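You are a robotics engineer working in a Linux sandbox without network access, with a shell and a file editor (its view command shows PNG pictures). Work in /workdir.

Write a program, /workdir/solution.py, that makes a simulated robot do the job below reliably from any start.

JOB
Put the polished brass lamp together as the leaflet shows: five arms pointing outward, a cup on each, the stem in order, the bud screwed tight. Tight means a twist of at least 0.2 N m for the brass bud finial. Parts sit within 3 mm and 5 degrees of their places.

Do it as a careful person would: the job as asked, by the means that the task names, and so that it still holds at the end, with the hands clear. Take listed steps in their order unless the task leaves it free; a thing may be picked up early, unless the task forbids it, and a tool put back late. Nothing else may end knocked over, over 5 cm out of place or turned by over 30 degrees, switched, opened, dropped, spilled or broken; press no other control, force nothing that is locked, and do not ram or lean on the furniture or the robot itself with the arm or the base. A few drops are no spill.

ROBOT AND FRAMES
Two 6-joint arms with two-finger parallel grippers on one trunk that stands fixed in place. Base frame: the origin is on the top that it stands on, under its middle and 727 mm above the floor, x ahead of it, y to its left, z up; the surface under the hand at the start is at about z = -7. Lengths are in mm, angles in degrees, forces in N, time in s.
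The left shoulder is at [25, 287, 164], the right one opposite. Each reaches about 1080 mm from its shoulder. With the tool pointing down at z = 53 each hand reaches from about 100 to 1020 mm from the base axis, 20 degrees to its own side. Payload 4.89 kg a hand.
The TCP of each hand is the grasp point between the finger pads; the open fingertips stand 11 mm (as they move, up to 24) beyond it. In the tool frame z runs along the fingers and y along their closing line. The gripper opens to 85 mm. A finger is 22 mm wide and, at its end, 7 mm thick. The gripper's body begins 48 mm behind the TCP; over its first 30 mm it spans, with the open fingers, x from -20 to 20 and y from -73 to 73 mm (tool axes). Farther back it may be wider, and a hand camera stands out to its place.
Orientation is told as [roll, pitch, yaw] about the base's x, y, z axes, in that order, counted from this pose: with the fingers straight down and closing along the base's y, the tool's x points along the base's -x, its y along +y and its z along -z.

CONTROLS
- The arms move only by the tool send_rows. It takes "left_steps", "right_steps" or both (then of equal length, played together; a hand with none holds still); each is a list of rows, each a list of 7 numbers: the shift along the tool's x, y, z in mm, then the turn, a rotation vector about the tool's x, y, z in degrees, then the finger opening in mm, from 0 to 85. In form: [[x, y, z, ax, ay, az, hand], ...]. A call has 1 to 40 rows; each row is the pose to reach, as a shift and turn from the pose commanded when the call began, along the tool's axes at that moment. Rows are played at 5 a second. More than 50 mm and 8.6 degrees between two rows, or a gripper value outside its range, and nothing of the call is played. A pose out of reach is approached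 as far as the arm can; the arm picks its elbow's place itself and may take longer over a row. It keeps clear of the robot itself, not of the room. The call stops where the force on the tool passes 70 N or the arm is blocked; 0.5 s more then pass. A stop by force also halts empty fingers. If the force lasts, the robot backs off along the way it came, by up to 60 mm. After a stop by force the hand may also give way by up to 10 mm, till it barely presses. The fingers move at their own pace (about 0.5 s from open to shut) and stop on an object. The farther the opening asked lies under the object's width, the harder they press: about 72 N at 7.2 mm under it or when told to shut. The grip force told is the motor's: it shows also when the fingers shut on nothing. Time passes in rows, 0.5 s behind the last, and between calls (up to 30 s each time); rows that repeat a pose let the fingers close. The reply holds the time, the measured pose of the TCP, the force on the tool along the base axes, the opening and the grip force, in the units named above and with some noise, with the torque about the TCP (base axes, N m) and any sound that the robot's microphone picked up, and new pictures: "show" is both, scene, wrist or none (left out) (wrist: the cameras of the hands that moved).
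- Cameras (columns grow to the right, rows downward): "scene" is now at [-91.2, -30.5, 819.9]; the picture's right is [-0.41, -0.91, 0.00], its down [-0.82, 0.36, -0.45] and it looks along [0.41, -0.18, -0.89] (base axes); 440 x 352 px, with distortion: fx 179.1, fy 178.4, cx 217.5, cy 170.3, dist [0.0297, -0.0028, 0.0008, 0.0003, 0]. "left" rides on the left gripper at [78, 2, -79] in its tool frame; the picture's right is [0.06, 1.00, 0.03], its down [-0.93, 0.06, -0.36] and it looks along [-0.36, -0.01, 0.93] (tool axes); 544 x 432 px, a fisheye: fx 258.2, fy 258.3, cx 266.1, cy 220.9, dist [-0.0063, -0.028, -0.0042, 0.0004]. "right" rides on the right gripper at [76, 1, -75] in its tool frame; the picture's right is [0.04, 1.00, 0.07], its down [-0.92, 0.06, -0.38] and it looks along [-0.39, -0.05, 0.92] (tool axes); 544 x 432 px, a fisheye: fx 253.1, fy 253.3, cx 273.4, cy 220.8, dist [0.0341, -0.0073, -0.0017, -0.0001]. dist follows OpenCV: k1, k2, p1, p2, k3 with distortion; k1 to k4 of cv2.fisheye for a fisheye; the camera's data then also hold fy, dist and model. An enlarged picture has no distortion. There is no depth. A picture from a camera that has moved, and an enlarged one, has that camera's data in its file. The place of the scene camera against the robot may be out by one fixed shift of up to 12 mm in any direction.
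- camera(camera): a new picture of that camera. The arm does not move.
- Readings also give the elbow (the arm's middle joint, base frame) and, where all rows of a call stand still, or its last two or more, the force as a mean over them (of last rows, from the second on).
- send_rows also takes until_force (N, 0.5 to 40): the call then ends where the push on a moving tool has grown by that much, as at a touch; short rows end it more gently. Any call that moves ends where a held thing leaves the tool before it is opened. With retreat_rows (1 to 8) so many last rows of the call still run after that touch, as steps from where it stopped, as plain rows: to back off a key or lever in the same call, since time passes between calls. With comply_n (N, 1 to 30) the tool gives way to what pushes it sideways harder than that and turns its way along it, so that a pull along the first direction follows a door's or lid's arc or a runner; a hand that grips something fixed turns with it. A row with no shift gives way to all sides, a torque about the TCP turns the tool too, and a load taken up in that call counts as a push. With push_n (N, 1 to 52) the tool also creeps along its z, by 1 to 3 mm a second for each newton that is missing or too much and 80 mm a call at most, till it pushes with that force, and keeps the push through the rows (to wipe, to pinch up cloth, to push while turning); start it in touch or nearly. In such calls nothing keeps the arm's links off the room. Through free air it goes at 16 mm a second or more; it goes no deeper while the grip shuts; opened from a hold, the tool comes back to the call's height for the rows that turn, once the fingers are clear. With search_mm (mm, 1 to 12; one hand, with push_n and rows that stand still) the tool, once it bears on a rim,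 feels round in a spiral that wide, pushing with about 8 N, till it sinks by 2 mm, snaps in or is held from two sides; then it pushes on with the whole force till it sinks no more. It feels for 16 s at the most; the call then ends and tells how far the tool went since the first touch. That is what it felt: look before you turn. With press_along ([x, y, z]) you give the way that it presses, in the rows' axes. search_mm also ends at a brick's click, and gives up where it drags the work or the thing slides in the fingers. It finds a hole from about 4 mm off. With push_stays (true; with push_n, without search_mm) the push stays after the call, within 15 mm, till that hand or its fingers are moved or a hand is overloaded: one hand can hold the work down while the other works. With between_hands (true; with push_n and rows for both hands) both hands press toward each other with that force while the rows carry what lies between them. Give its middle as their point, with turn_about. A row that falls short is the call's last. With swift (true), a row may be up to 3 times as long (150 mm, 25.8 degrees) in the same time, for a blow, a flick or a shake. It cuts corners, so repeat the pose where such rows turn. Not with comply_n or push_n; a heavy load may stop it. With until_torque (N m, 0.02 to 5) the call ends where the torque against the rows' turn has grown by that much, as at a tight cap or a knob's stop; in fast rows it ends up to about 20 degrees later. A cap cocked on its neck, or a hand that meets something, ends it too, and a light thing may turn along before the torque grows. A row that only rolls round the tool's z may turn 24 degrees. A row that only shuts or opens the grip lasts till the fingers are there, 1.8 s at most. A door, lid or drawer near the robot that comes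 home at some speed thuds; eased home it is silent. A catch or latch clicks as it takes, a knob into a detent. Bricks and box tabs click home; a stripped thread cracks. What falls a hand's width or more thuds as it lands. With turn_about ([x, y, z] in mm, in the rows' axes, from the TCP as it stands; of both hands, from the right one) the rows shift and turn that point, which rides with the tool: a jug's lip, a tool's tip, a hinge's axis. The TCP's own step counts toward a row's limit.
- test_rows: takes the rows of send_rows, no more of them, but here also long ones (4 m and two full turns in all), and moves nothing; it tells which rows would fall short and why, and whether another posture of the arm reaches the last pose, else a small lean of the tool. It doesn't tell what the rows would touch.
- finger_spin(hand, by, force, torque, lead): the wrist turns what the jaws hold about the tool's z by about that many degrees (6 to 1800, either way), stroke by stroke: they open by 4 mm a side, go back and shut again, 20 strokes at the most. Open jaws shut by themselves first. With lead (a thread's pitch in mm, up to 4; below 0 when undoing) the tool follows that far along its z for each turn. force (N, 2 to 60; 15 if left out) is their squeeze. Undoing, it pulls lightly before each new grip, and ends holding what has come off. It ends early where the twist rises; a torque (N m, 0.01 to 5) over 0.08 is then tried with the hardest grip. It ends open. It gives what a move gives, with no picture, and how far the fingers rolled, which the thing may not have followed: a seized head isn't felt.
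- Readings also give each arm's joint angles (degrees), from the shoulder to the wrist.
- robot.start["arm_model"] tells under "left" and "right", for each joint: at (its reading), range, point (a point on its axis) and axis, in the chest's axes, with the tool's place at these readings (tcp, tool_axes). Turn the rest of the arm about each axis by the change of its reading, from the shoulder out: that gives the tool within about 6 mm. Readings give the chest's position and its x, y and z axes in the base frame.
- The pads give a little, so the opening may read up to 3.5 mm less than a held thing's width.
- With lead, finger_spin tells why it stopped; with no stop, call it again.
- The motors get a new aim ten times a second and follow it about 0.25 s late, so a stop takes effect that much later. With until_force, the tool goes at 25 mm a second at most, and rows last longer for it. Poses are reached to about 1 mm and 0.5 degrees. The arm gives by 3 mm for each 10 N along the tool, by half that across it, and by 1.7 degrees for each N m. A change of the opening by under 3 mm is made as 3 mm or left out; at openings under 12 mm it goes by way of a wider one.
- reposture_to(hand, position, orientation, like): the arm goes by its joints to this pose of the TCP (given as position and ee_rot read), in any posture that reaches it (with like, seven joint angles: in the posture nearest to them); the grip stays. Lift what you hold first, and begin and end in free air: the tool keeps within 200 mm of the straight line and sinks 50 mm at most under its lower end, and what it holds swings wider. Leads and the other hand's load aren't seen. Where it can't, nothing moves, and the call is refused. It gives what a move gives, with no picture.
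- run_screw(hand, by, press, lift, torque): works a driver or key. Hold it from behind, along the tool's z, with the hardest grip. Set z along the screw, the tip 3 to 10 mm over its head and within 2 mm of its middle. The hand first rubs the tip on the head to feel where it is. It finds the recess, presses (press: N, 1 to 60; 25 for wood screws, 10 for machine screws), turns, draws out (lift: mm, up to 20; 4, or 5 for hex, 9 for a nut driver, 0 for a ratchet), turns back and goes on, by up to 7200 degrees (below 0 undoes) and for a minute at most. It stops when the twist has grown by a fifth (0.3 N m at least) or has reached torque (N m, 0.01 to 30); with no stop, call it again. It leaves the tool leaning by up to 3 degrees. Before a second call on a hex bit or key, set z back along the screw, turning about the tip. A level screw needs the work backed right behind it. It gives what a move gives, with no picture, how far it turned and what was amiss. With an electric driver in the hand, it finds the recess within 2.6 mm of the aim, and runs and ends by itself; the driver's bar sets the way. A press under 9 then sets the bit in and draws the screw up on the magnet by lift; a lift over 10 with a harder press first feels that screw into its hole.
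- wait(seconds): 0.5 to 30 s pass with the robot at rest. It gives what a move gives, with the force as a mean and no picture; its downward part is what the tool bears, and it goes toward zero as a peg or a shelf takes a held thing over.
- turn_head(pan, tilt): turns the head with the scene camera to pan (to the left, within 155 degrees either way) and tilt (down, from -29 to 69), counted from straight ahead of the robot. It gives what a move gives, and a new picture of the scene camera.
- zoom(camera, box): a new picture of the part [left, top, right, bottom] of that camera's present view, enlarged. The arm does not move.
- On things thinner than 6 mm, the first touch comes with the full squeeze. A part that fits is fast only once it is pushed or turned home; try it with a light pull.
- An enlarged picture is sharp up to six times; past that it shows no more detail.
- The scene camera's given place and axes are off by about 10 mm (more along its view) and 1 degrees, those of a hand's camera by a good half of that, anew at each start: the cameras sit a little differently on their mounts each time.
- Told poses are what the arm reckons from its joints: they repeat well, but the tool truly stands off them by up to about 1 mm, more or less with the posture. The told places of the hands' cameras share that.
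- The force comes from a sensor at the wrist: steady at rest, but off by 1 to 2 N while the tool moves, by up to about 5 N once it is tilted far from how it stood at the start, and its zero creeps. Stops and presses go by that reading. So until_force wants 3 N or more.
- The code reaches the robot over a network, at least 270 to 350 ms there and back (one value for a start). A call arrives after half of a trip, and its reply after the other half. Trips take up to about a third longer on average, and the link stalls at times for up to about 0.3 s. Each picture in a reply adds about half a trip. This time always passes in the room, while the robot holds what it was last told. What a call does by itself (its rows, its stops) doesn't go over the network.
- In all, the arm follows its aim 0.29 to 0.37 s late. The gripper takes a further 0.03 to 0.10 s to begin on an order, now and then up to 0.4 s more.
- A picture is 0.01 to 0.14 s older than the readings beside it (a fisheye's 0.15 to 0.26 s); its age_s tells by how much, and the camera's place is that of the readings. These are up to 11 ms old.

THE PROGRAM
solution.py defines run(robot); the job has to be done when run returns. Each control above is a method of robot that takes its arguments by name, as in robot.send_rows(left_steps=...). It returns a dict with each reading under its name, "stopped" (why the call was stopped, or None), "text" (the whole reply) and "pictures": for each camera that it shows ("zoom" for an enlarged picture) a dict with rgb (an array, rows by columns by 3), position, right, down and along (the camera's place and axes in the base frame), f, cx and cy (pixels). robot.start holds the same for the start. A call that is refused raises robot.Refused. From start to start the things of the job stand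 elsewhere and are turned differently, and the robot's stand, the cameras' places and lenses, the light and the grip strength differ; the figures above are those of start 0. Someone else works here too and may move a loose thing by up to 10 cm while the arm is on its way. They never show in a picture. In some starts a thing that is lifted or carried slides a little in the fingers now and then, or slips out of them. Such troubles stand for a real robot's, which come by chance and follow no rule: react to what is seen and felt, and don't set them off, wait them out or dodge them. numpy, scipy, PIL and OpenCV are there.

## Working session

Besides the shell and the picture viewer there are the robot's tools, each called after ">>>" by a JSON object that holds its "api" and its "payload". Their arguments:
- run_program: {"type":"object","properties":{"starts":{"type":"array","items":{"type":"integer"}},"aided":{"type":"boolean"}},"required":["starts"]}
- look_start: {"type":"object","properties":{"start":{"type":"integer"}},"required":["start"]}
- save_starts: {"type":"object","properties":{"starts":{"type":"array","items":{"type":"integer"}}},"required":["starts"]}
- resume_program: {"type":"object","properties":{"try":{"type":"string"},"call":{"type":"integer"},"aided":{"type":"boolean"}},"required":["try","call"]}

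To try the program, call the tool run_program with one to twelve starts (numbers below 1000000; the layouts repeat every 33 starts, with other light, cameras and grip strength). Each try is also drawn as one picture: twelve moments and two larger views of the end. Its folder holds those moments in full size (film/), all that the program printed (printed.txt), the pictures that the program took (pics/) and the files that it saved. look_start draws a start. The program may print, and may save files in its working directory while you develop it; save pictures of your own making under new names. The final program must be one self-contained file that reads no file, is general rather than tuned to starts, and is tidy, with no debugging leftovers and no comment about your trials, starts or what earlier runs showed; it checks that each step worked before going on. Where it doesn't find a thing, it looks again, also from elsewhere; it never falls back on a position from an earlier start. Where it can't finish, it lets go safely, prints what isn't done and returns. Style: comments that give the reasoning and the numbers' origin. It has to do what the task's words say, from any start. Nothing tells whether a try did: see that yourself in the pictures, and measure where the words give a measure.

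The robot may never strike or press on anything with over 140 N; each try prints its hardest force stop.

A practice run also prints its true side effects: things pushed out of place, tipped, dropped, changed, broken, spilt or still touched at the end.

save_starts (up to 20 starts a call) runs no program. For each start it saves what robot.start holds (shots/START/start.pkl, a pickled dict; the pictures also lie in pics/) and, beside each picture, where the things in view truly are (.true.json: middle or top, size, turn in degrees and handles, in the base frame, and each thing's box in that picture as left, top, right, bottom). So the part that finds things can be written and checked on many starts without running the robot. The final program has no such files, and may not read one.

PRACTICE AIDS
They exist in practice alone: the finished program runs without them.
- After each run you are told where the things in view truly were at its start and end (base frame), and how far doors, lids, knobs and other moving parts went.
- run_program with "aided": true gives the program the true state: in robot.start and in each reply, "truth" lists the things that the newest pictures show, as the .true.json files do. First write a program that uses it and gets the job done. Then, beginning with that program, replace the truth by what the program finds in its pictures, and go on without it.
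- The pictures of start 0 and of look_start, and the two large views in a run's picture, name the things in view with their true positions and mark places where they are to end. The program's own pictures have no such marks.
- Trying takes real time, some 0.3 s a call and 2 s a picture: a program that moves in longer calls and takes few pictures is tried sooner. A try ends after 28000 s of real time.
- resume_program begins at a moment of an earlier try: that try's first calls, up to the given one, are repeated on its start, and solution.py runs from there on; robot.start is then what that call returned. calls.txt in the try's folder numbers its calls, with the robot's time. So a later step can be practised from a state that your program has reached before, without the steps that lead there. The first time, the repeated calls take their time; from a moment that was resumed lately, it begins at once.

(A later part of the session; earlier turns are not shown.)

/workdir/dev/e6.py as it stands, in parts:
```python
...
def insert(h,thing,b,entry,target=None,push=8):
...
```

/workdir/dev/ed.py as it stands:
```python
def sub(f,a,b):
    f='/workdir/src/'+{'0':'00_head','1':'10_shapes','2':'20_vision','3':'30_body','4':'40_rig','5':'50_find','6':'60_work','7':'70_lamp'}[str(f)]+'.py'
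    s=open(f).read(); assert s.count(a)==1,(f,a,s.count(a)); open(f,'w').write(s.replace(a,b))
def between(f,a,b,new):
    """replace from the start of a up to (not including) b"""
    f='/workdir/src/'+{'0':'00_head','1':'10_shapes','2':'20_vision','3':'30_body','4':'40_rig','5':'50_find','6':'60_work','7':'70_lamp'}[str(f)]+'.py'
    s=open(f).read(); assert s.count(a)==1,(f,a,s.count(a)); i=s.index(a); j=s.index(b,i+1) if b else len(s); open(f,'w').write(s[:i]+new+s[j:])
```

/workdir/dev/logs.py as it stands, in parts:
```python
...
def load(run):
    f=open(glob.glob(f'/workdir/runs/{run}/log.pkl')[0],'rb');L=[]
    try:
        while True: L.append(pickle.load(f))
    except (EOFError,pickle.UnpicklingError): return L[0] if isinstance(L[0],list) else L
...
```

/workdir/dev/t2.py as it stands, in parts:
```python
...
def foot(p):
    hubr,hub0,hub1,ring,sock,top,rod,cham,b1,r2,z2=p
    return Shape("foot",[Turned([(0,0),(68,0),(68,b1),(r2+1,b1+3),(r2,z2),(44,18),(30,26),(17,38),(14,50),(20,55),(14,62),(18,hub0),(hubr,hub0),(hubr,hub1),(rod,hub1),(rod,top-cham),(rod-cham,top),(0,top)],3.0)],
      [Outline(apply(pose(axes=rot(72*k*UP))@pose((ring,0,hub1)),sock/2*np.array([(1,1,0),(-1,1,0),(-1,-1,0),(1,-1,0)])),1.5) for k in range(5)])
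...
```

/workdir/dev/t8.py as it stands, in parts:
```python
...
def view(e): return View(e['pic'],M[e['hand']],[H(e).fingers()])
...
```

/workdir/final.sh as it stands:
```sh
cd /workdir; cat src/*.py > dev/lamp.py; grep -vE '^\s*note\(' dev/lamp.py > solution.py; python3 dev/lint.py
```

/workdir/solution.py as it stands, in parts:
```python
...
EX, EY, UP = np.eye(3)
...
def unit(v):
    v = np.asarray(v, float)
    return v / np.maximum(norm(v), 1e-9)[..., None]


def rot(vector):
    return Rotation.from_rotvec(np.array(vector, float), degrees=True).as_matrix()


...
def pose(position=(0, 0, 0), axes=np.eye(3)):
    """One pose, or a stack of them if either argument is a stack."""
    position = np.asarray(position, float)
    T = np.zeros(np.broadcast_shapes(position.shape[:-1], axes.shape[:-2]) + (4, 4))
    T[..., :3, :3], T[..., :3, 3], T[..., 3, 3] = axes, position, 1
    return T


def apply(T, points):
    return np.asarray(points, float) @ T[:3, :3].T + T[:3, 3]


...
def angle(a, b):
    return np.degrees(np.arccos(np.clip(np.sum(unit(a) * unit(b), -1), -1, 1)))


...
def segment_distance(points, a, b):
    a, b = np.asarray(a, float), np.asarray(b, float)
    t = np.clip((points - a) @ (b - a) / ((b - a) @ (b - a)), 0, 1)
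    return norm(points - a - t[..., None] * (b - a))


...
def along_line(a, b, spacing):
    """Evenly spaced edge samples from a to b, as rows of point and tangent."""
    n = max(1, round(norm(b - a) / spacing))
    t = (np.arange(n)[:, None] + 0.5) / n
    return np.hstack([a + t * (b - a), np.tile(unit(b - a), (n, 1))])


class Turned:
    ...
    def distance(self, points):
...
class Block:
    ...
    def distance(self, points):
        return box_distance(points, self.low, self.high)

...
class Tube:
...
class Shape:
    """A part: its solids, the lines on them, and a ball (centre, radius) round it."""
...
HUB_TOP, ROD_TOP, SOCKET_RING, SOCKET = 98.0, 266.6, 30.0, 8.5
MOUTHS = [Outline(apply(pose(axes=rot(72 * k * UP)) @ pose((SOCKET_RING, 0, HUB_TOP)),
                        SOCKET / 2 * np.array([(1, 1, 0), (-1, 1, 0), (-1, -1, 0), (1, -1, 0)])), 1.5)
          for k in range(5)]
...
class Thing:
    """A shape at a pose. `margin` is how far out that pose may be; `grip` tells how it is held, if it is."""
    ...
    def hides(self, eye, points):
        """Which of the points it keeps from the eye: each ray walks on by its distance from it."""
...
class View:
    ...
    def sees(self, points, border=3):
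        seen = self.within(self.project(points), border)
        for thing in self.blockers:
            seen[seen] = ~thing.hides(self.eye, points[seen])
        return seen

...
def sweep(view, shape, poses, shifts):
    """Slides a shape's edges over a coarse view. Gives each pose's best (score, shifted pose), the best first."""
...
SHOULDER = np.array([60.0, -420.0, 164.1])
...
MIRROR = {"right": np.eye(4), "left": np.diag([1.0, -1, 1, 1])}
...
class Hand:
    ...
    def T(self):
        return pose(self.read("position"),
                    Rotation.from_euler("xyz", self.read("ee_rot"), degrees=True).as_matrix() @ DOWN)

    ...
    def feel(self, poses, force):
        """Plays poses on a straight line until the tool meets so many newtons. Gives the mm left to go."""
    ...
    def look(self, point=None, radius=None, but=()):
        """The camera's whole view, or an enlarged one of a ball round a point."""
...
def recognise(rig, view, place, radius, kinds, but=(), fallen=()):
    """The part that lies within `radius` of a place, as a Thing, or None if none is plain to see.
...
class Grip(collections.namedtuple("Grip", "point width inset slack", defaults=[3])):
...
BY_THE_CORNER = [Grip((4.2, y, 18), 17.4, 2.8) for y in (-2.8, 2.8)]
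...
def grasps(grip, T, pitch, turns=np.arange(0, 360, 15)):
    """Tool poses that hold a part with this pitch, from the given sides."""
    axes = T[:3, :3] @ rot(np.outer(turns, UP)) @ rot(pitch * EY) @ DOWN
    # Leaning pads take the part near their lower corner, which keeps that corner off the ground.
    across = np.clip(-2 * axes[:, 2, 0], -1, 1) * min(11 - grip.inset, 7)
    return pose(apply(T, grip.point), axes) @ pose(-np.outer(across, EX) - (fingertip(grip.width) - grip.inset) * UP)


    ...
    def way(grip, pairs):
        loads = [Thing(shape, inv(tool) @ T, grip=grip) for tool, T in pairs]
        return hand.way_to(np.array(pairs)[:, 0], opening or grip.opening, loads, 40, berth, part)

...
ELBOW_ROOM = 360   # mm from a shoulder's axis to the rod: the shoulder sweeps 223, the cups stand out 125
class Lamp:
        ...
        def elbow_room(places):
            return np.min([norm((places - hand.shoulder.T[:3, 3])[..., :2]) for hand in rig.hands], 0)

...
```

```bash
cd /workdir && for n in 124 254 794 818 868 1076 1203 1219 1310 1516 1531 1909 1982; do sed -n "$((n-1)),$((n+1))p" solution.py; echo --; done; sed -n 1,92p solution.py
```

```text
        self.high = self.section.max(0) + 20
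        lines = np.vstack([along_line(*np.insert(pair, 1, 0, 1), 8)[:, :3] for pair in zip(self.section, self.section[1:])])
        self.skin = np.vstack([self.rings[::4, :3], lines]) + self.at
--
    [(0, 0), (68, 0), (68, 5.8), (60, 9), (58, 14), (44, 20), (30, 30), (18, 42), (15, 52), (21, 58), (15, 66),
     (22, 76), (43, 76), (43, HUB_TOP), (3.9, HUB_TOP), (3.9, ROD_TOP - 0.9), (3, ROD_TOP), (0, ROD_TOP)], 3.0)], MOUTHS)
PLAIN_FOOT = Shape("foot", FOOT.solids)
--
        self.camera, self.mount = inv(self.T) @ View(self.lens).told, np.eye(4)
        self.shoulder = Thing(Shape("shoulder", [Tube((0, 0, -15), (0, 0, 200), 93)]), pose(apply(MIRROR[side], SHOULDER)))

--
        load = load or self.held
        links = self.links(self.q if q is None else q, self.opening, [np.r_[load.centre, load.shape.radius]] if load else [])
        return Thing(Shape("robot arm", [Balls(np.concatenate(links[:count], -2).reshape(-1, 4))]), margin=8)
--
        crowding = np.maximum(450 - self.other.shoulder.distance(poses[:, :3, 3] - 200 * poses[:, :3, 2]), 0)
        askew = 200 * np.abs(poses[:, 2, 1]) + 3 * np.maximum(angle(poses[:, :3, 2], -UP) - 45, 0)   # level jaws are best
        costs = askew + strain(q) + 0.03 * norm((q - self.q) * LEVERS) + 0.3 * crowding + self.rig.whims(len(q))
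--
            obstacles.append(Thing(self.other.body().shape, margin=50))   # which leaves that arm room to work
        costs += [600 * np.any([t.hides(eye, probes) for t in walls if t.distance(point) > 0], 0).mean() for eye in eyes]
        # The point is kept 10 degrees over the picture's middle, away from the fingers.
--
        if shape is not BRANCH:   # in doubt, it stands upright
            guesses += [(T, partial(ways[0], lean=0), 3) for _, T in sweep(coarse, shape, [pose(place - shape.centre)], shifts)]
        for T, way, bonus in guesses:
--
    in_view = view.part_in_view(best.shape, best.T)
    lead = 2 if abs(unit(view.eye - best.centre) @ best.axis) > 0.96 else 1.3   # end on, all turned parts are mere rings
    if in_view < 0.65:
--
        for place in glints(rig, whole, spot):
            part = whole.sees(place[None]).all() and recognise(rig, hand.look(place, size), place, 32, kinds, (), fallen)
            if part:
--
            grip, places = BY_THE_TUBE, [((a + b) / 2, heading(b - a) + sides[::12]) for a, b in zip(bends, bends[1:])]
        ways = (way(grip, [(tool, part.T) for place, turns in places for tool in grasps(grip, pose(place), lean, turns)])
                for lean in (0, 20, -20, 40, -40))
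--
            grip = BY_THE_CORNER[upper]
            return way(grip, [(tool, part.T) for tool in grasps(grip, part.T, pitch, [90 if upper == (pitch > 0) else -90])])
        grip = BY_THE_PLATE
--
        # Sockets that face the rack are filled last, as their branches would hang over those still in it.
        self.turns = sorted(range(0, 360, 72), key=lambda turn: foot.T[:3, :3] @ rot(turn * UP)[:, 0] @ rig.bench[:3, 1])

--
        others = np.vstack([t.skin for t in rig.things if t is not foot]) * (1, 1, 0) + here * UP
        spots = [spot for spot in spots[elbow_room(spots) > ELBOW_ROOM + 10] if segment_distance(others, here, spot).min() > 80]
        spots = sorted(spots, key=lambda spot: norm(spot - here) + 3 * max(150 - norm(others - spot).min(), 0))[:40]
--
"""Puts the brass branch lamp together as its leaflet shows."""
import collections
import contextlib
import itertools
from functools import cached_property, lru_cache, partial

import cv2
import numpy as np
from scipy import ndimage
from scipy.spatial.distance import cdist
from scipy.spatial.transform import Rotation

# ----------------------------------------------------------------------------
# Geometry. Poses are 4 x 4 matrices in the base frame; mm and degrees.
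# ----------------------------------------------------------------------------

EX, EY, UP = np.eye(3)
HANDS = ("left", "right")
DOWN = np.diag([-1.0, 1.0, -1.0])  # the tool's axes at roll = pitch = yaw = 0


def norm(v):
    return np.sqrt(np.einsum("...i,...i", v, v))


def unit(v):
    v = np.asarray(v, float)
    return v / np.maximum(norm(v), 1e-9)[..., None]


def rot(vector):
    return Rotation.from_rotvec(np.array(vector, float), degrees=True).as_matrix()


def rotvec(matrix):
    return Rotation.from_matrix(matrix).as_rotvec(degrees=True)


def pose(position=(0, 0, 0), axes=np.eye(3)):
    """One pose, or a stack of them if either argument is a stack."""
    position = np.asarray(position, float)
    T = np.zeros(np.broadcast_shapes(position.shape[:-1], axes.shape[:-2]) + (4, 4))
    T[..., :3, :3], T[..., :3, 3], T[..., 3, 3] = axes, position, 1
    return T


def apply(T, points):
    return np.asarray(points, float) @ T[:3, :3].T + T[:3, 3]


def into(T, points):
    """The points as seen from the frame T."""
    return (np.asarray(points, float) - T[:3, 3]) @ T[:3, :3]


def axes_along(z, x=None):
    """Axes with the given z, and with x as near to the given one as can be."""
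    z = unit(z)
    if x is None:
        x = EX if abs(z[0]) < 0.9 else EY
    y = unit(np.cross(z, x))
    return np.stack([np.cross(y, z), y, z], -1)


def angle(a, b):
    return np.degrees(np.arccos(np.clip(np.sum(unit(a) * unit(b), -1), -1, 1)))


def heading(v):
    return np.degrees(np.arctan2(v[..., 1], v[..., 0]))


def grid(xs, ys, z=0.0):
    x, y = np.meshgrid(xs, ys, indexing="ij")
    return np.stack([x, y, np.full(x.shape, float(z))], -1)


def box_distance(points, low, high):
    """Signed distance from an axis-aligned box."""
    d = np.maximum(np.asarray(low) - points, points - np.asarray(high))
    return norm(np.maximum(d, 0)) + np.minimum(d.max(-1), 0)


def segment_distance(points, a, b):
    a, b = np.asarray(a, float), np.asarray(b, float)
    t = np.clip((points - a) @ (b - a) / ((b - a) @ (b - a)), 0, 1)
    return norm(points - a - t[..., None] * (b - a))


inv = np.linalg.inv

# ----------------------------------------------------------------------------
```

```bash
cd /workdir && sed -n 250,256p solution.py && python3 - <<'E'
import sys;sys.path.insert(0,'dev')
from ed import *
sub(0,'''"""Puts the brass branch lamp together as its leaflet shows."""
''','''"""Puts the brass branch lamp together as its leaflet shows.

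The order is the leaflet's: five arms into the foot's sockets; bell, ball, column, bowl and
collar over the rod; the bud screwed tight; a cup onto each arm. The lamp's arms are called
branches here, to tell them from the robot's.

The hand cameras find every part by fitting its shape to the edges in their pictures. A part is
measured before it is gripped, in the fingers, and once more in its place; the last millimetres
are gone by feel. A step that fails raises Trouble, after which the program looks about anew and
tries that step another way.
"""
''')
sub(1,'''        lines = np.vstack([along_line(*np.insert(pair, 1, 0, 1), 8)[:, :3] for pair in zip(self.section, self.section[1:])])
        self.skin = np.vstack([self.rings[::4, :3], lines]) + self.at
''','''        lines = [along_line(*np.insert(pair, 1, 0, 1), 8)[:, :3] for pair in zip(self.section, self.section[1:])]
        self.skin = np.vstack([self.rings[::4, :3], *lines]) + self.at
''')
sub(1,'''(3, ROD_TOP), (0, ROD_TOP)], 3.0)], MOUTHS)
''','''(3, ROD_TOP), (0, ROD_TOP)],
    3.0)], MOUTHS)
''')
sub(4,'''        self.shoulder = Thing(Shape("shoulder", [Tube((0, 0, -15), (0, 0, 200), 93)]), pose(apply(MIRROR[side], SHOULDER)))
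''','''        self.shoulder = Thing(Shape("shoulder", [Tube((0, 0, -15), (0, 0, 200), 93)]),
                              pose(apply(MIRROR[side], SHOULDER)))
''')
sub(4,'''        links = self.links(self.q if q is None else q, self.opening, [np.r_[load.centre, load.shape.radius]] if load else [])
''','''        carried = [np.r_[load.centre, load.shape.radius]] if load else []
        links = self.links(self.q if q is None else q, self.opening, carried)
''')
sub(4,'''        askew = 200 * np.abs(poses[:, 2, 1]) + 3 * np.maximum(angle(poses[:, :3, 2], -UP) - 45, 0)   # level jaws are best
''','''        # Level jaws are best, on a hand that comes from above.
        askew = 200 * np.abs(poses[:, 2, 1]) + 3 * np.maximum(angle(poses[:, :3, 2], -UP) - 45, 0)
''')
sub(4,'''        costs += [600 * np.any([t.hides(eye, probes) for t in walls if t.distance(point) > 0], 0).mean() for eye in eyes]
''','''        costs += [600 * np.any([t.hides(eye, probes) for t in walls if t.distance(point) > 0], 0).mean()
                  for eye in eyes]
''')
sub(5,'''            guesses += [(T, partial(ways[0], lean=0), 3) for _, T in sweep(coarse, shape, [pose(place - shape.centre)], shifts)]
''','''            upright = sweep(coarse, shape, [pose(place - shape.centre)], shifts)
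            guesses += [(T, partial(ways[0], lean=0), 3) for _, T in upright]
''')
sub(5,'''    lead = 2 if abs(unit(view.eye - best.centre) @ best.axis) > 0.96 else 1.3   # end on, all turned parts are mere rings
    if in_view < 0.65:
        return None
''','''    if in_view < 0.65:
        return None
    # End on, all turned parts are mere rings, so the best one needs a wider lead.
    lead = 2 if abs(unit(view.eye - best.centre) @ best.axis) > 0.96 else 1.3
''')
sub(5,'''            part = whole.sees(place[None]).all() and recognise(rig, hand.look(place, size), place, 32, kinds, (), fallen)
            if part:
''','''            in_sight = whole.sees(place[None]).all()
            if in_sight and (part := recognise(rig, hand.look(place, size), place, 32, kinds, (), fallen)):
''')
sub(6,'''        ways = (way(grip, [(tool, part.T) for place, turns in places for tool in grasps(grip, pose(place), lean, turns)])
                for lean in (0, 20, -20, 40, -40))
''','''        ways = (way(grip, [(tool, part.T) for at, turns in places for tool in grasps(grip, pose(at), lean, turns)])
                for lean in (0, 20, -20, 40, -40))
''')
sub(6,'''            grip = BY_THE_CORNER[upper]
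            return way(grip, [(tool, part.T) for tool in grasps(grip, part.T, pitch, [90 if upper == (pitch > 0) else -90])])
''','''            grip, side = BY_THE_CORNER[upper], 90 if upper == (pitch > 0) else -90
            return way(grip, [(tool, part.T) for tool in grasps(grip, part.T, pitch, [side])])
''')
sub(7,'''        self.turns = sorted(range(0, 360, 72), key=lambda turn: foot.T[:3, :3] @ rot(turn * UP)[:, 0] @ rig.bench[:3, 1])
''','''        to_rack = rig.bench[:3, 1] @ foot.T[:3, :3]
        self.turns = sorted(range(0, 360, 72), key=lambda turn: rot(turn * UP)[:, 0] @ to_rack)
''')
sub(7,'''        spots = [spot for spot in spots[elbow_room(spots) > ELBOW_ROOM + 10] if segment_distance(others, here, spot).min() > 80]
''','''        spots = spots[elbow_room(spots) > ELBOW_ROOM + 10]
        spots = [spot for spot in spots if segment_distance(others, here, spot).min() > 80]   # its radius is 68
''')
E
sh final.sh | grep -v '^word'; cat dev/mm.sh; sh dev/mm.sh v 3 6 7 15 26 30 1 9 2>&1 | tail -40
```

```text
                        SOCKET / 2 * np.array([(1, 1, 0), (-1, 1, 0), (-1, -1, 0), (1, -1, 0)])), 1.5)
          for k in range(5)]
FOOT = Shape("foot", [Turned(
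    [(0, 0), (68, 0), (68, 5.8), (60, 9), (58, 14), (44, 20), (30, 30), (18, 42), (15, 52), (21, 58), (15, 66),
     (22, 76), (43, 76), (43, HUB_TOP), (3.9, HUB_TOP), (3.9, ROD_TOP - 0.9), (3, ROD_TOP), (0, ROD_TOP)], 3.0)], MOUTHS)
PLAIN_FOOT = Shape("foot", FOOT.solids)
SOCKETS = Shape("sockets", [Tube(HUB_TOP * UP, ROD_TOP * UP, 3.9)], MOUTHS)   # all that shows how the foot is turned
unused top []
unused attrs set()
unused in edges {'eye'}
unused in edges {'eye'}
unused in find_mat {'score'}
unused in move_away {'moved'}
2210 lines
export OMP_NUM_THREADS=1 OPENBLAS_NUM_THREADS=1; cd /workdir; v=$1; shift
echo $@ | tr ' ' '\n' | xargs -P2 -I{} timeout 250 python3 dev/m3.py $v {} 2>&1 | cut -c1-700
6 ok 18 39s - lball0 FOOT [  80. -270.] larm28 larm27 larm27 larm45 larm45 lbell38 lball38 lcolum0 lbowl0 lcolla0 lbud43 lbud0 [  80. -270.] lcup0 lcup0 lcup0 lcup47 lcup30
3 ok 18 45s - rbud2 rarm26 rarm26 rarm26 larm26 rarm26 rbell49 lball38 rcolum20 rbowl0 rcolla0 rbud58 rbud0 [  11. -266.] lcup0 lcup0 rcup0 rcup0 rcup0
15 ok 17 88s - lbud43 FOOT [  60. -300.] larm26 rarm26 larm26 larm27 larm26 rbell38 lball38 lcolum20 rbowl15 rcolla0 rbud0 [  60. -300.] rcup0 rcup0 lcup0 rcup0 rcup15
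7 ok 17 100s - FOOT [ -70. -220.] rarm26 larm26 rarm26 larm26 larm26 lbell38 lball38 rcolum20 rbowl0 lcolla30 rbud58 rbud0 [ -70. -220.] rcup0 rcup0 rcup0 lcup0 rcup30
26 ok 18 37s - rarm28 larm27 rarm21 larm28 larm27 rbell38 rball38 rcolum0 rbowl0 rcolla0 rbud58 rbud0 [ -44. -270.] rcup0 lcup0 lcup0 rcup0 rcup31 rcup17
30 ok 17 85s - FOOT [ -20. -210.] larm26 rarm27 rarm26 rarm44 larm26 lbell38 lball38 rcolum20 rbowl0 rcolla30 rbud58 rbud0 [ -20. -210.] lcup0 rcup0 rcup15 lcup15 rcup45
1 ok 19 59s - rcolum0 rbud33 rarm21 rarm28 rarm28 larm28 larm28 rbell38 rball38 rcolum25 lcolum0 lbowl0 lcolla0 lbud0 [-108. -243.] lcup0 lcup0 rcup15 lcup49 rcup15
9 ok 17 52s - larm26 rarm26 larm27 larm26 larm20 lbell38 lball38 rcolum0 rbowl0 lcolla0 rbud43 rbud0 [   9. -213.] lcup0 lcup0 lcup0 lcup0 rcup45
```

>>> {"api": "run_program", "payload": {"starts": [363,366,369,370,372,375,378,381,384,387,390,393]}}

```text
start 363: the program ran to its end; ended at 1271 s after 447 calls; force stops 0; side effects: none; picture: runs/040_start363/film.png
truly, at the start (base frame, mm): branch lamp foot middle [312.0, -113.0, 135.0], turned -118.0 degrees; brass lamp arm middle [189.0, 70.0, 39.0], turned 90.0 degrees; brass lamp arm middle [245.0, 70.0, 39.0], turned 90.0 degrees; brass lamp arm middle [301.0, 69.0, 39.0], turned 90.0 degrees; brass lamp arm middle [357.0, 69.0, 39.0], turned 90.0 degrees; brass lamp arm middle [413.0, 68.0, 39.0], turned 90.0 degrees; small oil cup middle [47.0, 184.0, 6.0], turned -101.0 degrees; small oil cup middle [270.0, 238.0, 15.0], turned -53.0 degrees; small oil cup middle [293.0, 173.0, 15.0], turned -161.0 degrees; small oil cup middle [392.0, 243.0, 15.0], turned -122.0 degrees; small oil cup middle [394.0, 181.0, 15.0], turned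 -177.0 degrees; brass ball piece middle [499.0, -265.0, 7.0], turned 95.0 degrees; brass column middle [226.0, -324.0, 28.0], turned -26.0 degrees; large oil bowl middle [364.0, -490.0, 19.0], turned 18.0 degrees; brass collar middle [251.0, -240.0, 10.0], turned 11.0 degrees; brass bud finial middle [196.0, -189.0, 16.0], turned -178.0 degrees
truly, at the end (base frame, mm): branch lamp foot middle [312.0, -113.0, 135.0], turned -118.0 degrees; brass lamp arm middle [325.0, -45.0, 103.0], turned 80.0 degrees; brass lamp arm middle [381.0, -104.0, 103.0], turned 8.0 degrees; brass lamp arm middle [343.0, -176.0, 103.0], turned -64.0 degrees; brass lamp arm middle [262.0, -161.0, 103.0], turned -136.0 degrees; brass lamp arm middle [251.0, -80.0, 103.0], turned 152.0 degrees; small oil cup middle [332.0, -9.0, 130.0], turned 161.0 degrees; small oil cup middle [220.0, -63.0, 130.0], turned -51.0 degrees; small oil cup middle [417.0, -99.0, 130.0], turned 97.0 degrees; small oil cup middle [236.0, -186.0, 130.0], turned -18.0 degrees; small oil cup middle [358.0, -208.0, 130.0], turned 146.0 degrees; brass bell piece middle [312.0, -113.0, 113.0], turned -132.0 degrees; brass ball piece middle [313.0, -113.0, 140.0], turned 133.0 degrees; brass column middle [312.0, -114.0, 180.0], turned 82.0 degrees; large oil bowl middle [313.0, -113.0, 223.0], turned 86.0 degrees; brass collar middle [312.0, -113.0, 248.0], turned -60.0 degrees
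Trouble: the collar slipped out of the fingers.
Trouble: the fingers shut to 0 mm, which is not the cup's width.
The lamp is together.

start 366: the program ran to its end; ended at 1166 s after 419 calls; force stops 0; side effects: none; picture: runs/040_start366/film.png
truly, at the start (base frame, mm): branch lamp foot middle [314.0, -148.0, 136.0], turned 17.0 degrees; brass lamp arm middle [159.0, 102.0, 40.0], turned 97.0 degrees; brass lamp arm middle [214.0, 109.0, 40.0], turned 97.0 degrees; brass lamp arm middle [270.0, 116.0, 40.0], turned 97.0 degrees; brass lamp arm middle [326.0, 122.0, 40.0], turned 97.0 degrees; brass lamp arm middle [381.0, 130.0, 40.0], turned 97.0 degrees; small oil cup middle [55.0, 187.0, 7.0], turned -37.0 degrees; small oil cup middle [253.0, 284.0, 16.0], turned 54.0 degrees; small oil cup middle [416.0, -48.0, 16.0], turned 131.0 degrees; small oil cup middle [346.0, 282.0, 16.0], turned -107.0 degrees; small oil cup middle [310.0, -15.0, 16.0], turned -4.0 degrees; brass bell piece middle [173.0, -384.0, 13.0], turned -29.0 degrees; brass ball piece middle [166.0, -63.0, 17.0], turned -98.0 degrees; brass column middle [325.0, -396.0, 29.0], turned 50.0 degrees; large oil bowl middle [455.0, -473.0, 20.0], turned -178.0 degrees; brass collar middle [181.0, -145.0, 11.0], turned -83.0 degrees
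truly, at the end (base frame, mm): branch lamp foot middle [314.0, -148.0, 136.0], turned 17.0 degrees; brass lamp arm middle [337.0, -82.0, 104.0], turned 71.0 degrees; brass lamp arm middle [383.0, -149.0, 104.0], turned -1.0 degrees; brass lamp arm middle [334.0, -214.0, 104.0], turned -73.0 degrees; brass lamp arm middle [257.0, -188.0, 104.0], turned -145.0 degrees; brass lamp arm middle [258.0, -106.0, 104.0], turned 143.0 degrees; small oil cup middle [419.0, -150.0, 131.0], turned -169.0 degrees; small oil cup middle [229.0, -85.0, 131.0], turned 16.0 degrees; small oil cup middle [345.0, -248.0, 131.0], turned 68.0 degrees; small oil cup middle [227.0, -208.0, 131.0], turned -138.0 degrees; small oil cup middle [348.0, -48.0, 131.0], turned 66.0 degrees; brass bell piece middle [314.0, -148.0, 114.0], turned -98.0 degrees; brass ball piece middle [313.0, -148.0, 141.0], turned 61.0 degrees; brass column middle [314.0, -148.0, 181.0], turned 97.0 degrees; large oil bowl middle [314.0, -148.0, 223.0], turned -119.0 degrees; brass collar middle [313.0, -148.0, 248.0], turned -94.0 degrees
The lamp is together.

start 369: the program ran to its end; ended at 1240 s after 459 calls; force stops 0; side effects: none; picture: runs/040_start369/film.png
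truly, at the start (base frame, mm): branch lamp foot middle [263.0, 510.0, 135.0], turned 79.0 degrees; brass lamp arm middle [311.0, 766.0, 39.0], turned 76.0 degrees; brass lamp arm middle [365.0, 752.0, 38.0], turned 76.0 degrees; brass lamp arm middle [419.0, 739.0, 39.0], turned 76.0 degrees; brass lamp arm middle [474.0, 725.0, 38.0], turned 76.0 degrees; brass lamp arm middle [528.0, 711.0, 38.0], turned 76.0 degrees; small oil cup middle [171.0, 883.0, 6.0], turned 113.0 degrees; small oil cup middle [412.0, 879.0, 15.0], turned -2.0 degrees; small oil cup middle [173.0, 275.0, 15.0], turned -76.0 degrees; small oil cup middle [500.0, 921.0, 8.0], turned 144.0 degrees; small oil cup middle [568.0, 839.0, 15.0], turned -72.0 degrees; brass bell piece middle [272.0, 675.0, 15.0], turned -129.0 degrees; brass ball piece middle [547.0, 556.0, 7.0], turned 61.0 degrees; brass column middle [244.0, 138.0, 28.0], turned -130.0 degrees; large oil bowl middle [357.0, 172.0, 19.0], turned -1.0 degrees; brass collar middle [262.0, 168.0, 10.0], turned 150.0 degrees
truly, at the end (base frame, mm): branch lamp foot middle [431.0, 458.0, 135.0], turned 80.0 degrees; brass lamp arm middle [464.0, 520.0, 103.0], turned 62.0 degrees; brass lamp arm middle [383.0, 509.0, 103.0], turned 134.0 degrees; brass lamp arm middle [500.0, 446.0, 103.0], turned -10.0 degrees; brass lamp arm middle [440.0, 389.0, 103.0], turned -82.0 degrees; brass lamp arm middle [369.0, 428.0, 103.0], turned -154.0 degrees; small oil cup middle [536.0, 440.0, 130.0], turned -177.0 degrees; small oil cup middle [337.0, 413.0, 130.0], turned -136.0 degrees; small oil cup middle [481.0, 551.0, 130.0], turned 105.0 degrees; small oil cup middle [359.0, 534.0, 130.0], turned -24.0 degrees; small oil cup middle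 [445.0, 354.0, 130.0], turned -74.0 degrees; brass bell piece middle [432.0, 459.0, 112.0], turned -126.0 degrees; brass ball piece middle [431.0, 459.0, 139.0], turned -102.0 degrees; brass column middle [431.0, 459.0, 179.0], turned -68.0 degrees; large oil bowl middle [431.0, 459.0, 222.0], turned 50.0 degrees; brass collar middle [431.0, 459.0, 247.0], turned -159.0 degrees
The lamp is together.

start 370: the program ran to its end; ended at 1313 s after 475 calls; force stops 0; side effects: none; picture: runs/040_start370/film.png
truly, at the start (base frame, mm): branch lamp foot middle [244.0, -145.0, 138.0], turned 71.0 degrees; brass lamp arm middle [252.0, 110.0, 43.0], turned 84.0 degrees; brass lamp arm middle [307.0, 104.0, 43.0], turned 84.0 degrees; brass lamp arm middle [363.0, 98.0, 43.0], turned 84.0 degrees; brass lamp arm middle [419.0, 92.0, 43.0], turned 84.0 degrees; brass lamp arm middle [474.0, 86.0, 43.0], turned 84.0 degrees; small oil cup middle [96.0, 174.0, 9.0], turned -57.0 degrees; small oil cup middle [472.0, 169.0, 18.0], turned 138.0 degrees; small oil cup middle [417.0, -169.0, 18.0], turned -10.0 degrees; small oil cup middle [357.0, 10.0, 18.0], turned 141.0 degrees; small oil cup middle [183.0, -356.0, 18.0], turned 35.0 degrees; brass bell piece middle [388.0, 201.0, 18.0], turned 66.0 degrees; brass ball piece middle [415.0, 251.0, 19.0], turned 5.0 degrees; brass column middle [277.0, -290.0, 31.0], turned 70.0 degrees; large oil bowl middle [360.0, -472.0, 22.0], turned 55.0 degrees; brass collar middle [188.0, -281.0, 13.0], turned -147.0 degrees
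truly, at the end (base frame, mm): branch lamp foot middle [270.0, -111.0, 138.0], turned 71.0 degrees; brass lamp arm middle [203.0, -131.0, 107.0], turned -163.0 degrees; brass lamp arm middle [269.0, -181.0, 107.0], turned -91.0 degrees; brass lamp arm middle [336.0, -134.0, 107.0], turned -19.0 degrees; brass lamp arm middle [230.0, -54.0, 107.0], turned 125.0 degrees; brass lamp arm middle [312.0, -56.0, 107.0], turned 53.0 degrees; small oil cup middle [370.0, -145.0, 133.0], turned 53.0 degrees; small oil cup middle [268.0, -216.0, 133.0], turned -153.0 degrees; small oil cup middle [169.0, -142.0, 133.0], turned 6.0 degrees; small oil cup middle [210.0, -25.0, 133.0], turned 144.0 degrees; small oil cup middle [334.0, -27.0, 133.0], turned -30.0 degrees; brass bell piece middle [270.0, -111.0, 116.0], turned 27.0 degrees; brass ball piece middle [269.0, -111.0, 143.0], turned 125.0 degrees; brass column middle [270.0, -111.0, 183.0], turned 160.0 degrees; large oil bowl middle [270.0, -111.0, 226.0], turned 125.0 degrees; brass collar middle [270.0, -111.0, 251.0], turned -87.0 degrees
The lamp is together.

start 372: the program ran to its end; ended at 1244 s after 440 calls; force stops 0; side effects: none; picture: runs/040_start372/film.png
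truly, at the start (base frame, mm): branch lamp foot middle [361.0, -29.0, 139.0], turned -80.0 degrees; brass lamp arm middle [256.0, 192.0, 44.0], turned 86.0 degrees; brass lamp arm middle [312.0, 188.0, 44.0], turned 86.0 degrees; brass lamp arm middle [368.0, 183.0, 44.0], turned 86.0 degrees; brass lamp arm middle [424.0, 179.0, 44.0], turned 86.0 degrees; brass lamp arm middle [480.0, 175.0, 44.0], turned 86.0 degrees; small oil cup middle [471.0, -75.0, 19.0], turned -77.0 degrees; small oil cup middle [330.0, 332.0, 19.0], turned -51.0 degrees; small oil cup middle [191.0, -325.0, 19.0], turned -117.0 degrees; small oil cup middle [362.0, 79.0, 19.0], turned -64.0 degrees; small oil cup middle [485.0, 259.0, 19.0], turned -175.0 degrees; brass bell piece middle [238.0, 17.0, 19.0], turned -110.0 degrees; brass ball piece middle [276.0, 354.0, 20.0], turned 62.0 degrees; brass column middle [364.0, -376.0, 32.0], turned -76.0 degrees; large oil bowl middle [462.0, -363.0, 23.0], turned -53.0 degrees; brass collar middle [184.0, 116.0, 5.0], turned 161.0 degrees
truly, at the end (base frame, mm): branch lamp foot middle [361.0, -28.0, 139.0], turned -80.0 degrees; brass lamp arm middle [328.0, 33.0, 107.0], turned 118.0 degrees; brass lamp arm middle [293.0, -40.0, 108.0], turned -170.0 degrees; brass lamp arm middle [352.0, -97.0, 108.0], turned -98.0 degrees; brass lamp arm middle [424.0, -58.0, 107.0], turned -26.0 degrees; brass lamp arm middle [409.0, 22.0, 108.0], turned 46.0 degrees; small oil cup middle [311.0, 65.0, 134.0], turned 179.0 degrees; small oil cup middle [456.0, -74.0, 134.0], turned -177.0 degrees; small oil cup middle [257.0, -46.0, 134.0], turned -7.0 degrees; small oil cup middle [434.0, 48.0, 134.0], turned -88.0 degrees; small oil cup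 middle [347.0, -132.0, 134.0], turned -133.0 degrees; brass bell piece middle [362.0, -28.0, 117.0], turned -105.0 degrees; brass ball piece middle [361.0, -28.0, 144.0], turned 166.0 degrees; large oil bowl middle [361.0, -28.0, 227.0], turned -11.0 degrees; brass collar middle [361.0, -28.0, 252.0], turned 142.0 degrees; brass bud finial middle [361.0, -28.0, 291.0], turned -26.0 degrees
Trouble: the arm cannot be put there as it is held.
Trouble: the arm cannot be put there as it is held.
Trouble: the arm lies otherwise than was thought.
The lamp is together.

start 375: the program ran to its end; ended at 1188 s after 424 calls; force stops 0; side effects: none; picture: runs/040_start375/film.png
truly, at the start (base frame, mm): branch lamp foot middle [214.0, -69.0, 140.0], turned -117.0 degrees; brass lamp arm middle [267.0, 163.0, 44.0], turned 82.0 degrees; brass lamp arm middle [323.0, 155.0, 44.0], turned 82.0 degrees; brass lamp arm middle [378.0, 148.0, 44.0], turned 82.0 degrees; brass lamp arm middle [434.0, 140.0, 44.0], turned 82.0 degrees; brass lamp arm middle [489.0, 132.0, 44.0], turned 82.0 degrees; small oil cup middle [295.0, 283.0, 20.0], turned 149.0 degrees; small oil cup middle [359.0, 280.0, 20.0], turned 99.0 degrees; small oil cup middle [303.0, 66.0, 20.0], turned 138.0 degrees; small oil cup middle [483.0, -81.0, 20.0], turned -127.0 degrees; small oil cup middle [420.0, 308.0, 20.0], turned 109.0 degrees; brass bell piece middle [120.0, -296.0, 11.0], turned 4.0 degrees; brass ball piece middle [527.0, 272.0, 21.0], turned 168.0 degrees; brass column middle [276.0, -281.0, 33.0], turned -4.0 degrees; large oil bowl middle [389.0, -309.0, 24.0], turned 57.0 degrees; brass collar middle [370.0, 37.0, 15.0], turned 123.0 degrees
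truly, at the end (base frame, mm): branch lamp foot middle [215.0, -69.0, 140.0], turned -117.0 degrees; brass lamp arm middle [247.0, -131.0, 108.0], turned -63.0 degrees; brass lamp arm middle [166.0, -118.0, 108.0], turned -135.0 degrees; brass lamp arm middle [284.0, -58.0, 109.0], turned 9.0 degrees; brass lamp arm middle [154.0, -37.0, 109.0], turned 153.0 degrees; brass lamp arm middle [227.0, -1.0, 109.0], turned 81.0 degrees; small oil cup middle [232.0, 35.0, 135.0], turned 19.0 degrees; small oil cup middle [122.0, -21.0, 135.0], turned -148.0 degrees; small oil cup middle [320.0, -53.0, 135.0], turned 77.0 degrees; small oil cup middle [263.0, -163.0, 135.0], turned -81.0 degrees; small oil cup middle [141.0, -144.0, 135.0], turned 144.0 degrees; brass bell piece middle [216.0, -69.0, 118.0], turned -82.0 degrees; brass ball piece middle [216.0, -69.0, 145.0], turned -14.0 degrees; large oil bowl middle [216.0, -69.0, 228.0], turned 95.0 degrees; brass collar middle [216.0, -69.0, 253.0], turned 102.0 degrees; brass bud finial middle [215.0, -69.0, 292.0], turned 169.0 degrees
The lamp is together.

start 378: the program ran to its end; ended at 1206 s after 433 calls; force stops 0; side effects: none; picture: runs/040_start378/film.png
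truly, at the start (base frame, mm): branch lamp foot middle [299.0, -200.0, 139.0], turned -106.0 degrees; brass lamp arm middle [211.0, 83.0, 43.0], turned 89.0 degrees; brass lamp arm middle [267.0, 82.0, 43.0], turned 89.0 degrees; brass lamp arm middle [323.0, 80.0, 43.0], turned 89.0 degrees; brass lamp arm middle [379.0, 79.0, 43.0], turned 89.0 degrees; brass lamp arm middle [435.0, 78.0, 43.0], turned 89.0 degrees; small oil cup middle [187.0, 167.0, 19.0], turned -108.0 degrees; small oil cup middle [269.0, 241.0, 19.0], turned -160.0 degrees; small oil cup middle [439.0, 173.0, 19.0], turned 105.0 degrees; small oil cup middle [286.0, -36.0, 19.0], turned 129.0 degrees; small oil cup middle [243.0, -532.0, 19.0], turned -106.0 degrees; brass bell piece middle [441.0, -357.0, 19.0], turned -133.0 degrees; brass ball piece middle [363.0, 216.0, 20.0], turned 119.0 degrees; brass column middle [171.0, -358.0, 32.0], turned 39.0 degrees; large oil bowl middle [307.0, -406.0, 23.0], turned -31.0 degrees; brass collar middle [428.0, -470.0, 14.0], turned -26.0 degrees
truly, at the end (base frame, mm): branch lamp foot middle [357.0, -189.0, 139.0], turned -106.0 degrees; brass lamp arm middle [355.0, -120.0, 108.0], turned 93.0 degrees; brass lamp arm middle [423.0, -165.0, 108.0], turned 21.0 degrees; brass lamp arm middle [401.0, -244.0, 108.0], turned -52.0 degrees; brass lamp arm middle [319.0, -247.0, 108.0], turned -124.0 degrees; brass lamp arm middle [290.0, -171.0, 108.0], turned 164.0 degrees; small oil cup middle [256.0, -161.0, 134.0], turned 167.0 degrees; small oil cup middle [456.0, -152.0, 134.0], turned 172.0 degrees; small oil cup middle [299.0, -278.0, 134.0], turned 157.0 degrees; small oil cup middle [423.0, -273.0, 134.0], turned -170.0 degrees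; small oil cup middle [353.0, -84.0, 134.0], turned -4.0 degrees; brass bell piece middle [358.0, -189.0, 117.0], turned 77.0 degrees; brass ball piece middle [358.0, -189.0, 144.0], turned -120.0 degrees; large oil bowl middle [357.0, -189.0, 227.0], turned 109.0 degrees; brass collar middle [358.0, -189.0, 252.0], turned 24.0 degrees; brass bud finial middle [357.0, -189.0, 291.0], turned 152.0 degrees
Trouble: the views of the foot disagree.
The lamp is together.

start 381: the program ran to its end; ended at 1257 s after 434 calls; force stops 0; side effects: none; picture: runs/040_start381/film.png
truly, at the start (base frame, mm): branch lamp foot middle [313.0, -112.0, 140.0], turned -13.0 degrees; brass lamp arm middle [218.0, 161.0, 44.0], turned 87.0 degrees; brass lamp arm middle [274.0, 158.0, 44.0], turned 87.0 degrees; brass lamp arm middle [330.0, 155.0, 44.0], turned 87.0 degrees; brass lamp arm middle [386.0, 152.0, 44.0], turned 87.0 degrees; brass lamp arm middle [441.0, 149.0, 44.0], turned 87.0 degrees; small oil cup middle [212.0, 289.0, 20.0], turned 101.0 degrees; small oil cup middle [438.0, -84.0, 20.0], turned -55.0 degrees; small oil cup middle [323.0, 269.0, 20.0], turned -100.0 degrees; small oil cup middle [362.0, 327.0, 20.0], turned 90.0 degrees; small oil cup middle [179.0, -314.0, 20.0], turned 21.0 degrees; brass bell piece middle [454.0, 308.0, 20.0], turned 45.0 degrees; brass ball piece middle [281.0, 66.0, 21.0], turned 18.0 degrees; brass column middle [164.0, -256.0, 33.0], turned 114.0 degrees; large oil bowl middle [327.0, -410.0, 24.0], turned 146.0 degrees; brass collar middle [337.0, 35.0, 15.0], turned -91.0 degrees
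truly, at the end (base frame, mm): branch lamp foot middle [314.0, -112.0, 140.0], turned -13.0 degrees; brass lamp arm middle [366.0, -66.0, 108.0], turned 41.0 degrees; brass lamp arm middle [373.0, -148.0, 108.0], turned -31.0 degrees; brass lamp arm middle [298.0, -180.0, 108.0], turned -103.0 degrees; brass lamp arm middle [244.0, -118.0, 108.0], turned -175.0 degrees; brass lamp arm middle [286.0, -48.0, 108.0], turned 113.0 degrees; small oil cup middle [394.0, -43.0, 135.0], turned 61.0 degrees; small oil cup middle [290.0, -215.0, 135.0], turned -35.0 degrees; small oil cup middle [208.0, -121.0, 135.0], turned -173.0 degrees; small oil cup middle [405.0, -166.0, 135.0], turned 178.0 degrees; small oil cup middle [273.0, -15.0, 135.0], turned 115.0 degrees; brass bell piece middle [314.0, -112.0, 118.0], turned -123.0 degrees; brass ball piece middle [314.0, -112.0, 145.0], turned 77.0 degrees; brass column middle [314.0, -112.0, 185.0], turned 170.0 degrees; large oil bowl middle [314.0, -112.0, 228.0], turned -155.0 degrees; brass collar middle [313.0, -112.0, 253.0], turned -102.0 degrees
Trouble: the ball lies otherwise than was thought.
The lamp is together.

start 384: the program ran to its end; ended at 1302 s after 445 calls; force stops 0; side effects: none; picture: runs/040_start384/film.png
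truly, at the start (base frame, mm): branch lamp foot middle [167.0, 18.0, 141.0], turned -41.0 degrees; brass lamp arm middle [160.0, 176.0, 45.0], turned 96.0 degrees; brass lamp arm middle [215.0, 182.0, 45.0], turned 96.0 degrees; brass lamp arm middle [271.0, 188.0, 45.0], turned 96.0 degrees; brass lamp arm middle [327.0, 194.0, 45.0], turned 96.0 degrees; brass lamp arm middle [382.0, 200.0, 45.0], turned 96.0 degrees; small oil cup middle [128.0, 302.0, 21.0], turned -75.0 degrees; small oil cup middle [177.0, 331.0, 21.0], turned -160.0 degrees; small oil cup middle [277.0, 271.0, 21.0], turned -92.0 degrees; small oil cup middle [305.0, 351.0, 21.0], turned 147.0 degrees; small oil cup middle [365.0, -258.0, 21.0], turned -84.0 degrees; brass bell piece middle [157.0, -284.0, 17.0], turned 159.0 degrees; brass ball piece middle [364.0, 366.0, 22.0], turned 132.0 degrees; brass column middle [453.0, -278.0, 34.0], turned 67.0 degrees; large oil bowl middle [274.0, -317.0, 25.0], turned 18.0 degrees; brass collar middle [199.0, -166.0, 16.0], turned -35.0 degrees
truly, at the end (base frame, mm): branch lamp foot middle [167.0, 18.0, 141.0], turned -41.0 degrees; brass lamp arm middle [203.0, -42.0, 109.0], turned -59.0 degrees; brass lamp arm middle [121.0, -34.0, 109.0], turned -131.0 degrees; brass lamp arm middle [235.0, 33.0, 109.0], turned 13.0 degrees; brass lamp arm middle [103.0, 45.0, 109.0], turned 157.0 degrees; brass lamp arm middle [173.0, 87.0, 109.0], turned 85.0 degrees; small oil cup middle [176.0, 123.0, 136.0], turned 40.0 degrees; small oil cup middle [70.0, 59.0, 136.0], turned -65.0 degrees; small oil cup middle [97.0, -61.0, 136.0], turned -174.0 degrees; small oil cup middle [270.0, 40.0, 136.0], turned -80.0 degrees; small oil cup middle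 [221.0, -73.0, 136.0], turned 37.0 degrees; brass bell piece middle [167.0, 17.0, 119.0], turned -160.0 degrees; brass ball piece middle [168.0, 18.0, 146.0], turned -105.0 degrees; brass column middle [167.0, 18.0, 186.0], turned 127.0 degrees; large oil bowl middle [168.0, 18.0, 229.0], turned 26.0 degrees; brass collar middle [167.0, 18.0, 254.0], turned -22.0 degrees
Trouble: the arm cannot be put there as it is held.
Trouble: the arm cannot be put there as it is held.
The lamp is together.

start 387: the program ran to its end; ended at 1113 s after 407 calls; force stops 0; side effects: none; picture: runs/040_start387/film.png
truly, at the start (base frame, mm): branch lamp foot middle [211.0, -56.0, 141.0], turned -105.0 degrees; brass lamp arm middle [216.0, 109.0, 45.0], turned 94.0 degrees; brass lamp arm middle [272.0, 113.0, 45.0], turned 94.0 degrees; brass lamp arm middle [328.0, 116.0, 45.0], turned 94.0 degrees; brass lamp arm middle [384.0, 120.0, 45.0], turned 94.0 degrees; brass lamp arm middle [440.0, 124.0, 45.0], turned 94.0 degrees; small oil cup middle [71.0, 198.0, 11.0], turned 124.0 degrees; small oil cup middle [451.0, 250.0, 20.0], turned 171.0 degrees; small oil cup middle [421.0, -172.0, 20.0], turned -8.0 degrees; small oil cup middle [321.0, 14.0, 20.0], turned 69.0 degrees; small oil cup middle [350.0, 211.0, 20.0], turned -132.0 degrees; brass bell piece middle [198.0, -377.0, 17.0], turned -105.0 degrees; brass ball piece middle [252.0, 292.0, 21.0], turned -42.0 degrees; brass column middle [212.0, -221.0, 33.0], turned 132.0 degrees; large oil bowl middle [372.0, -487.0, 24.0], turned -37.0 degrees; brass collar middle [481.0, -396.0, 15.0], turned 60.0 degrees
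truly, at the end (base frame, mm): branch lamp foot middle [211.0, -56.0, 140.0], turned -105.0 degrees; brass lamp arm middle [255.0, -110.0, 109.0], turned -51.0 degrees; brass lamp arm middle [173.0, -115.0, 109.0], turned -123.0 degrees; brass lamp arm middle [275.0, -31.0, 109.0], turned 21.0 degrees; brass lamp arm middle [143.0, -39.0, 109.0], turned 165.0 degrees; brass lamp arm middle [206.0, 13.0, 109.0], turned 93.0 degrees; small oil cup middle [109.0, -30.0, 136.0], turned 90.0 degrees; small oil cup middle [153.0, -145.0, 136.0], turned -162.0 degrees; small oil cup middle [277.0, -138.0, 136.0], turned 82.0 degrees; small oil cup middle [204.0, 49.0, 136.0], turned 29.0 degrees; small oil cup middle [309.0, -18.0, 136.0], turned -140.0 degrees; brass bell piece middle [210.0, -56.0, 118.0], turned -51.0 degrees; brass ball piece middle [211.0, -56.0, 145.0], turned 99.0 degrees; brass column middle [211.0, -56.0, 185.0], turned 176.0 degrees; large oil bowl middle [211.0, -56.0, 228.0], turned 64.0 degrees; brass collar middle [211.0, -56.0, 253.0], turned 111.0 degrees
The lamp is together.

start 390: the program ran to its end; ended at 1093 s after 388 calls; force stops 0; side effects: none; picture: runs/040_start390/film.png
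truly, at the start (base frame, mm): branch lamp foot middle [347.0, -36.0, 138.0], turned -102.0 degrees; brass lamp arm middle [219.0, 164.0, 42.0], turned 95.0 degrees; brass lamp arm middle [275.0, 169.0, 42.0], turned 95.0 degrees; brass lamp arm middle [331.0, 173.0, 42.0], turned 95.0 degrees; brass lamp arm middle [387.0, 178.0, 42.0], turned 95.0 degrees; brass lamp arm middle [442.0, 183.0, 42.0], turned 95.0 degrees; small oil cup middle [65.0, 246.0, 8.0], turned -8.0 degrees; small oil cup middle [487.0, -193.0, 17.0], turned 82.0 degrees; small oil cup middle [268.0, 255.0, 17.0], turned -36.0 degrees; small oil cup middle [336.0, 331.0, 17.0], turned -173.0 degrees; small oil cup middle [433.0, 280.0, 17.0], turned 82.0 degrees; brass bell piece middle [260.0, -301.0, 17.0], turned -95.0 degrees; brass ball piece middle [357.0, 268.0, 18.0], turned 92.0 degrees; brass column middle [364.0, -282.0, 30.0], turned -7.0 degrees; large oil bowl middle [437.0, -391.0, 21.0], turned -54.0 degrees; brass collar middle [244.0, 28.0, 12.0], turned 99.0 degrees
truly, at the end (base frame, mm): branch lamp foot middle [347.0, -36.0, 138.0], turned -102.0 degrees; brass lamp arm middle [411.0, -9.0, 106.0], turned 24.0 degrees; brass lamp arm middle [393.0, -88.0, 106.0], turned -48.0 degrees; brass lamp arm middle [312.0, -96.0, 106.0], turned -120.0 degrees; brass lamp arm middle [279.0, -21.0, 106.0], turned 168.0 degrees; brass lamp arm middle [340.0, 33.0, 106.0], turned 96.0 degrees; small oil cup middle [337.0, 68.0, 133.0], turned -173.0 degrees; small oil cup middle [293.0, -127.0, 133.0], turned 70.0 degrees; small oil cup middle [444.0, 5.0, 133.0], turned 148.0 degrees; small oil cup middle [244.0, -14.0, 133.0], turned 103.0 degrees; small oil cup middle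 [418.0, -116.0, 133.0], turned 27.0 degrees; brass bell piece middle [347.0, -37.0, 115.0], turned -180.0 degrees; brass ball piece middle [347.0, -37.0, 142.0], turned 87.0 degrees; brass column middle [348.0, -37.0, 182.0], turned 27.0 degrees; large oil bowl middle [347.0, -37.0, 225.0], turned 1.0 degrees; brass collar middle [347.0, -37.0, 250.0], turned 144.0 degrees
The lamp is together.

start 393: the program ran to its end; ended at 1283 s after 460 calls; force stops 0; side effects: none; picture: runs/040_start393/film.png
truly, at the start (base frame, mm): branch lamp foot middle [224.0, -141.0, 134.0], turned -163.0 degrees; brass lamp arm middle [182.0, 70.0, 38.0], turned 96.0 degrees; brass lamp arm middle [237.0, 76.0, 38.0], turned 98.0 degrees; brass lamp arm middle [293.0, 82.0, 38.0], turned 96.0 degrees; brass lamp arm middle [349.0, 88.0, 38.0], turned 96.0 degrees; brass lamp arm middle [405.0, 94.0, 38.0], turned 96.0 degrees; small oil cup middle [74.0, 187.0, 5.0], turned -25.0 degrees; small oil cup middle [247.0, -504.0, 14.0], turned -80.0 degrees; small oil cup middle [313.0, -28.0, 14.0], turned 2.0 degrees; small oil cup middle [351.0, 184.0, 14.0], turned 116.0 degrees; small oil cup middle [397.0, -169.0, 14.0], turned 178.0 degrees; brass bell piece middle [270.0, 202.0, 14.0], turned -157.0 degrees; brass ball piece middle [334.0, 245.0, 15.0], turned -162.0 degrees; brass column middle [246.0, -384.0, 27.0], turned 124.0 degrees; large oil bowl middle [391.0, -459.0, 18.0], turned 179.0 degrees; brass collar middle [215.0, -281.0, 9.0], turned 127.0 degrees
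truly, at the end (base frame, mm): branch lamp foot middle [297.0, -129.0, 134.0], turned -163.0 degrees; brass lamp arm middle [353.0, -88.0, 102.0], turned 35.0 degrees; brass lamp arm middle [352.0, -170.0, 102.0], turned -37.0 degrees; brass lamp arm middle [275.0, -194.0, 102.0], turned -109.0 degrees; brass lamp arm middle [227.0, -128.0, 102.0], turned 179.0 degrees; brass lamp arm middle [276.0, -62.0, 102.0], turned 107.0 degrees; small oil cup middle [382.0, -192.0, 129.0], turned -89.0 degrees; small oil cup middle [191.0, -128.0, 129.0], turned 40.0 degrees; small oil cup middle [383.0, -68.0, 129.0], turned -34.0 degrees; small oil cup middle [263.0, -229.0, 129.0], turned 78.0 degrees; small oil cup middle [265.0, -28.0, 129.0], turned 25.0 degrees; brass bell piece middle [296.0, -128.0, 112.0], turned -3.0 degrees; brass ball piece middle [297.0, -129.0, 139.0], turned -9.0 degrees; brass column middle [297.0, -129.0, 178.0], turned -135.0 degrees; large oil bowl middle [297.0, -128.0, 221.0], turned -115.0 degrees; brass collar middle [296.0, -129.0, 246.0], turned 100.0 degrees
Trouble: the views of the foot disagree.
The lamp is together.
```

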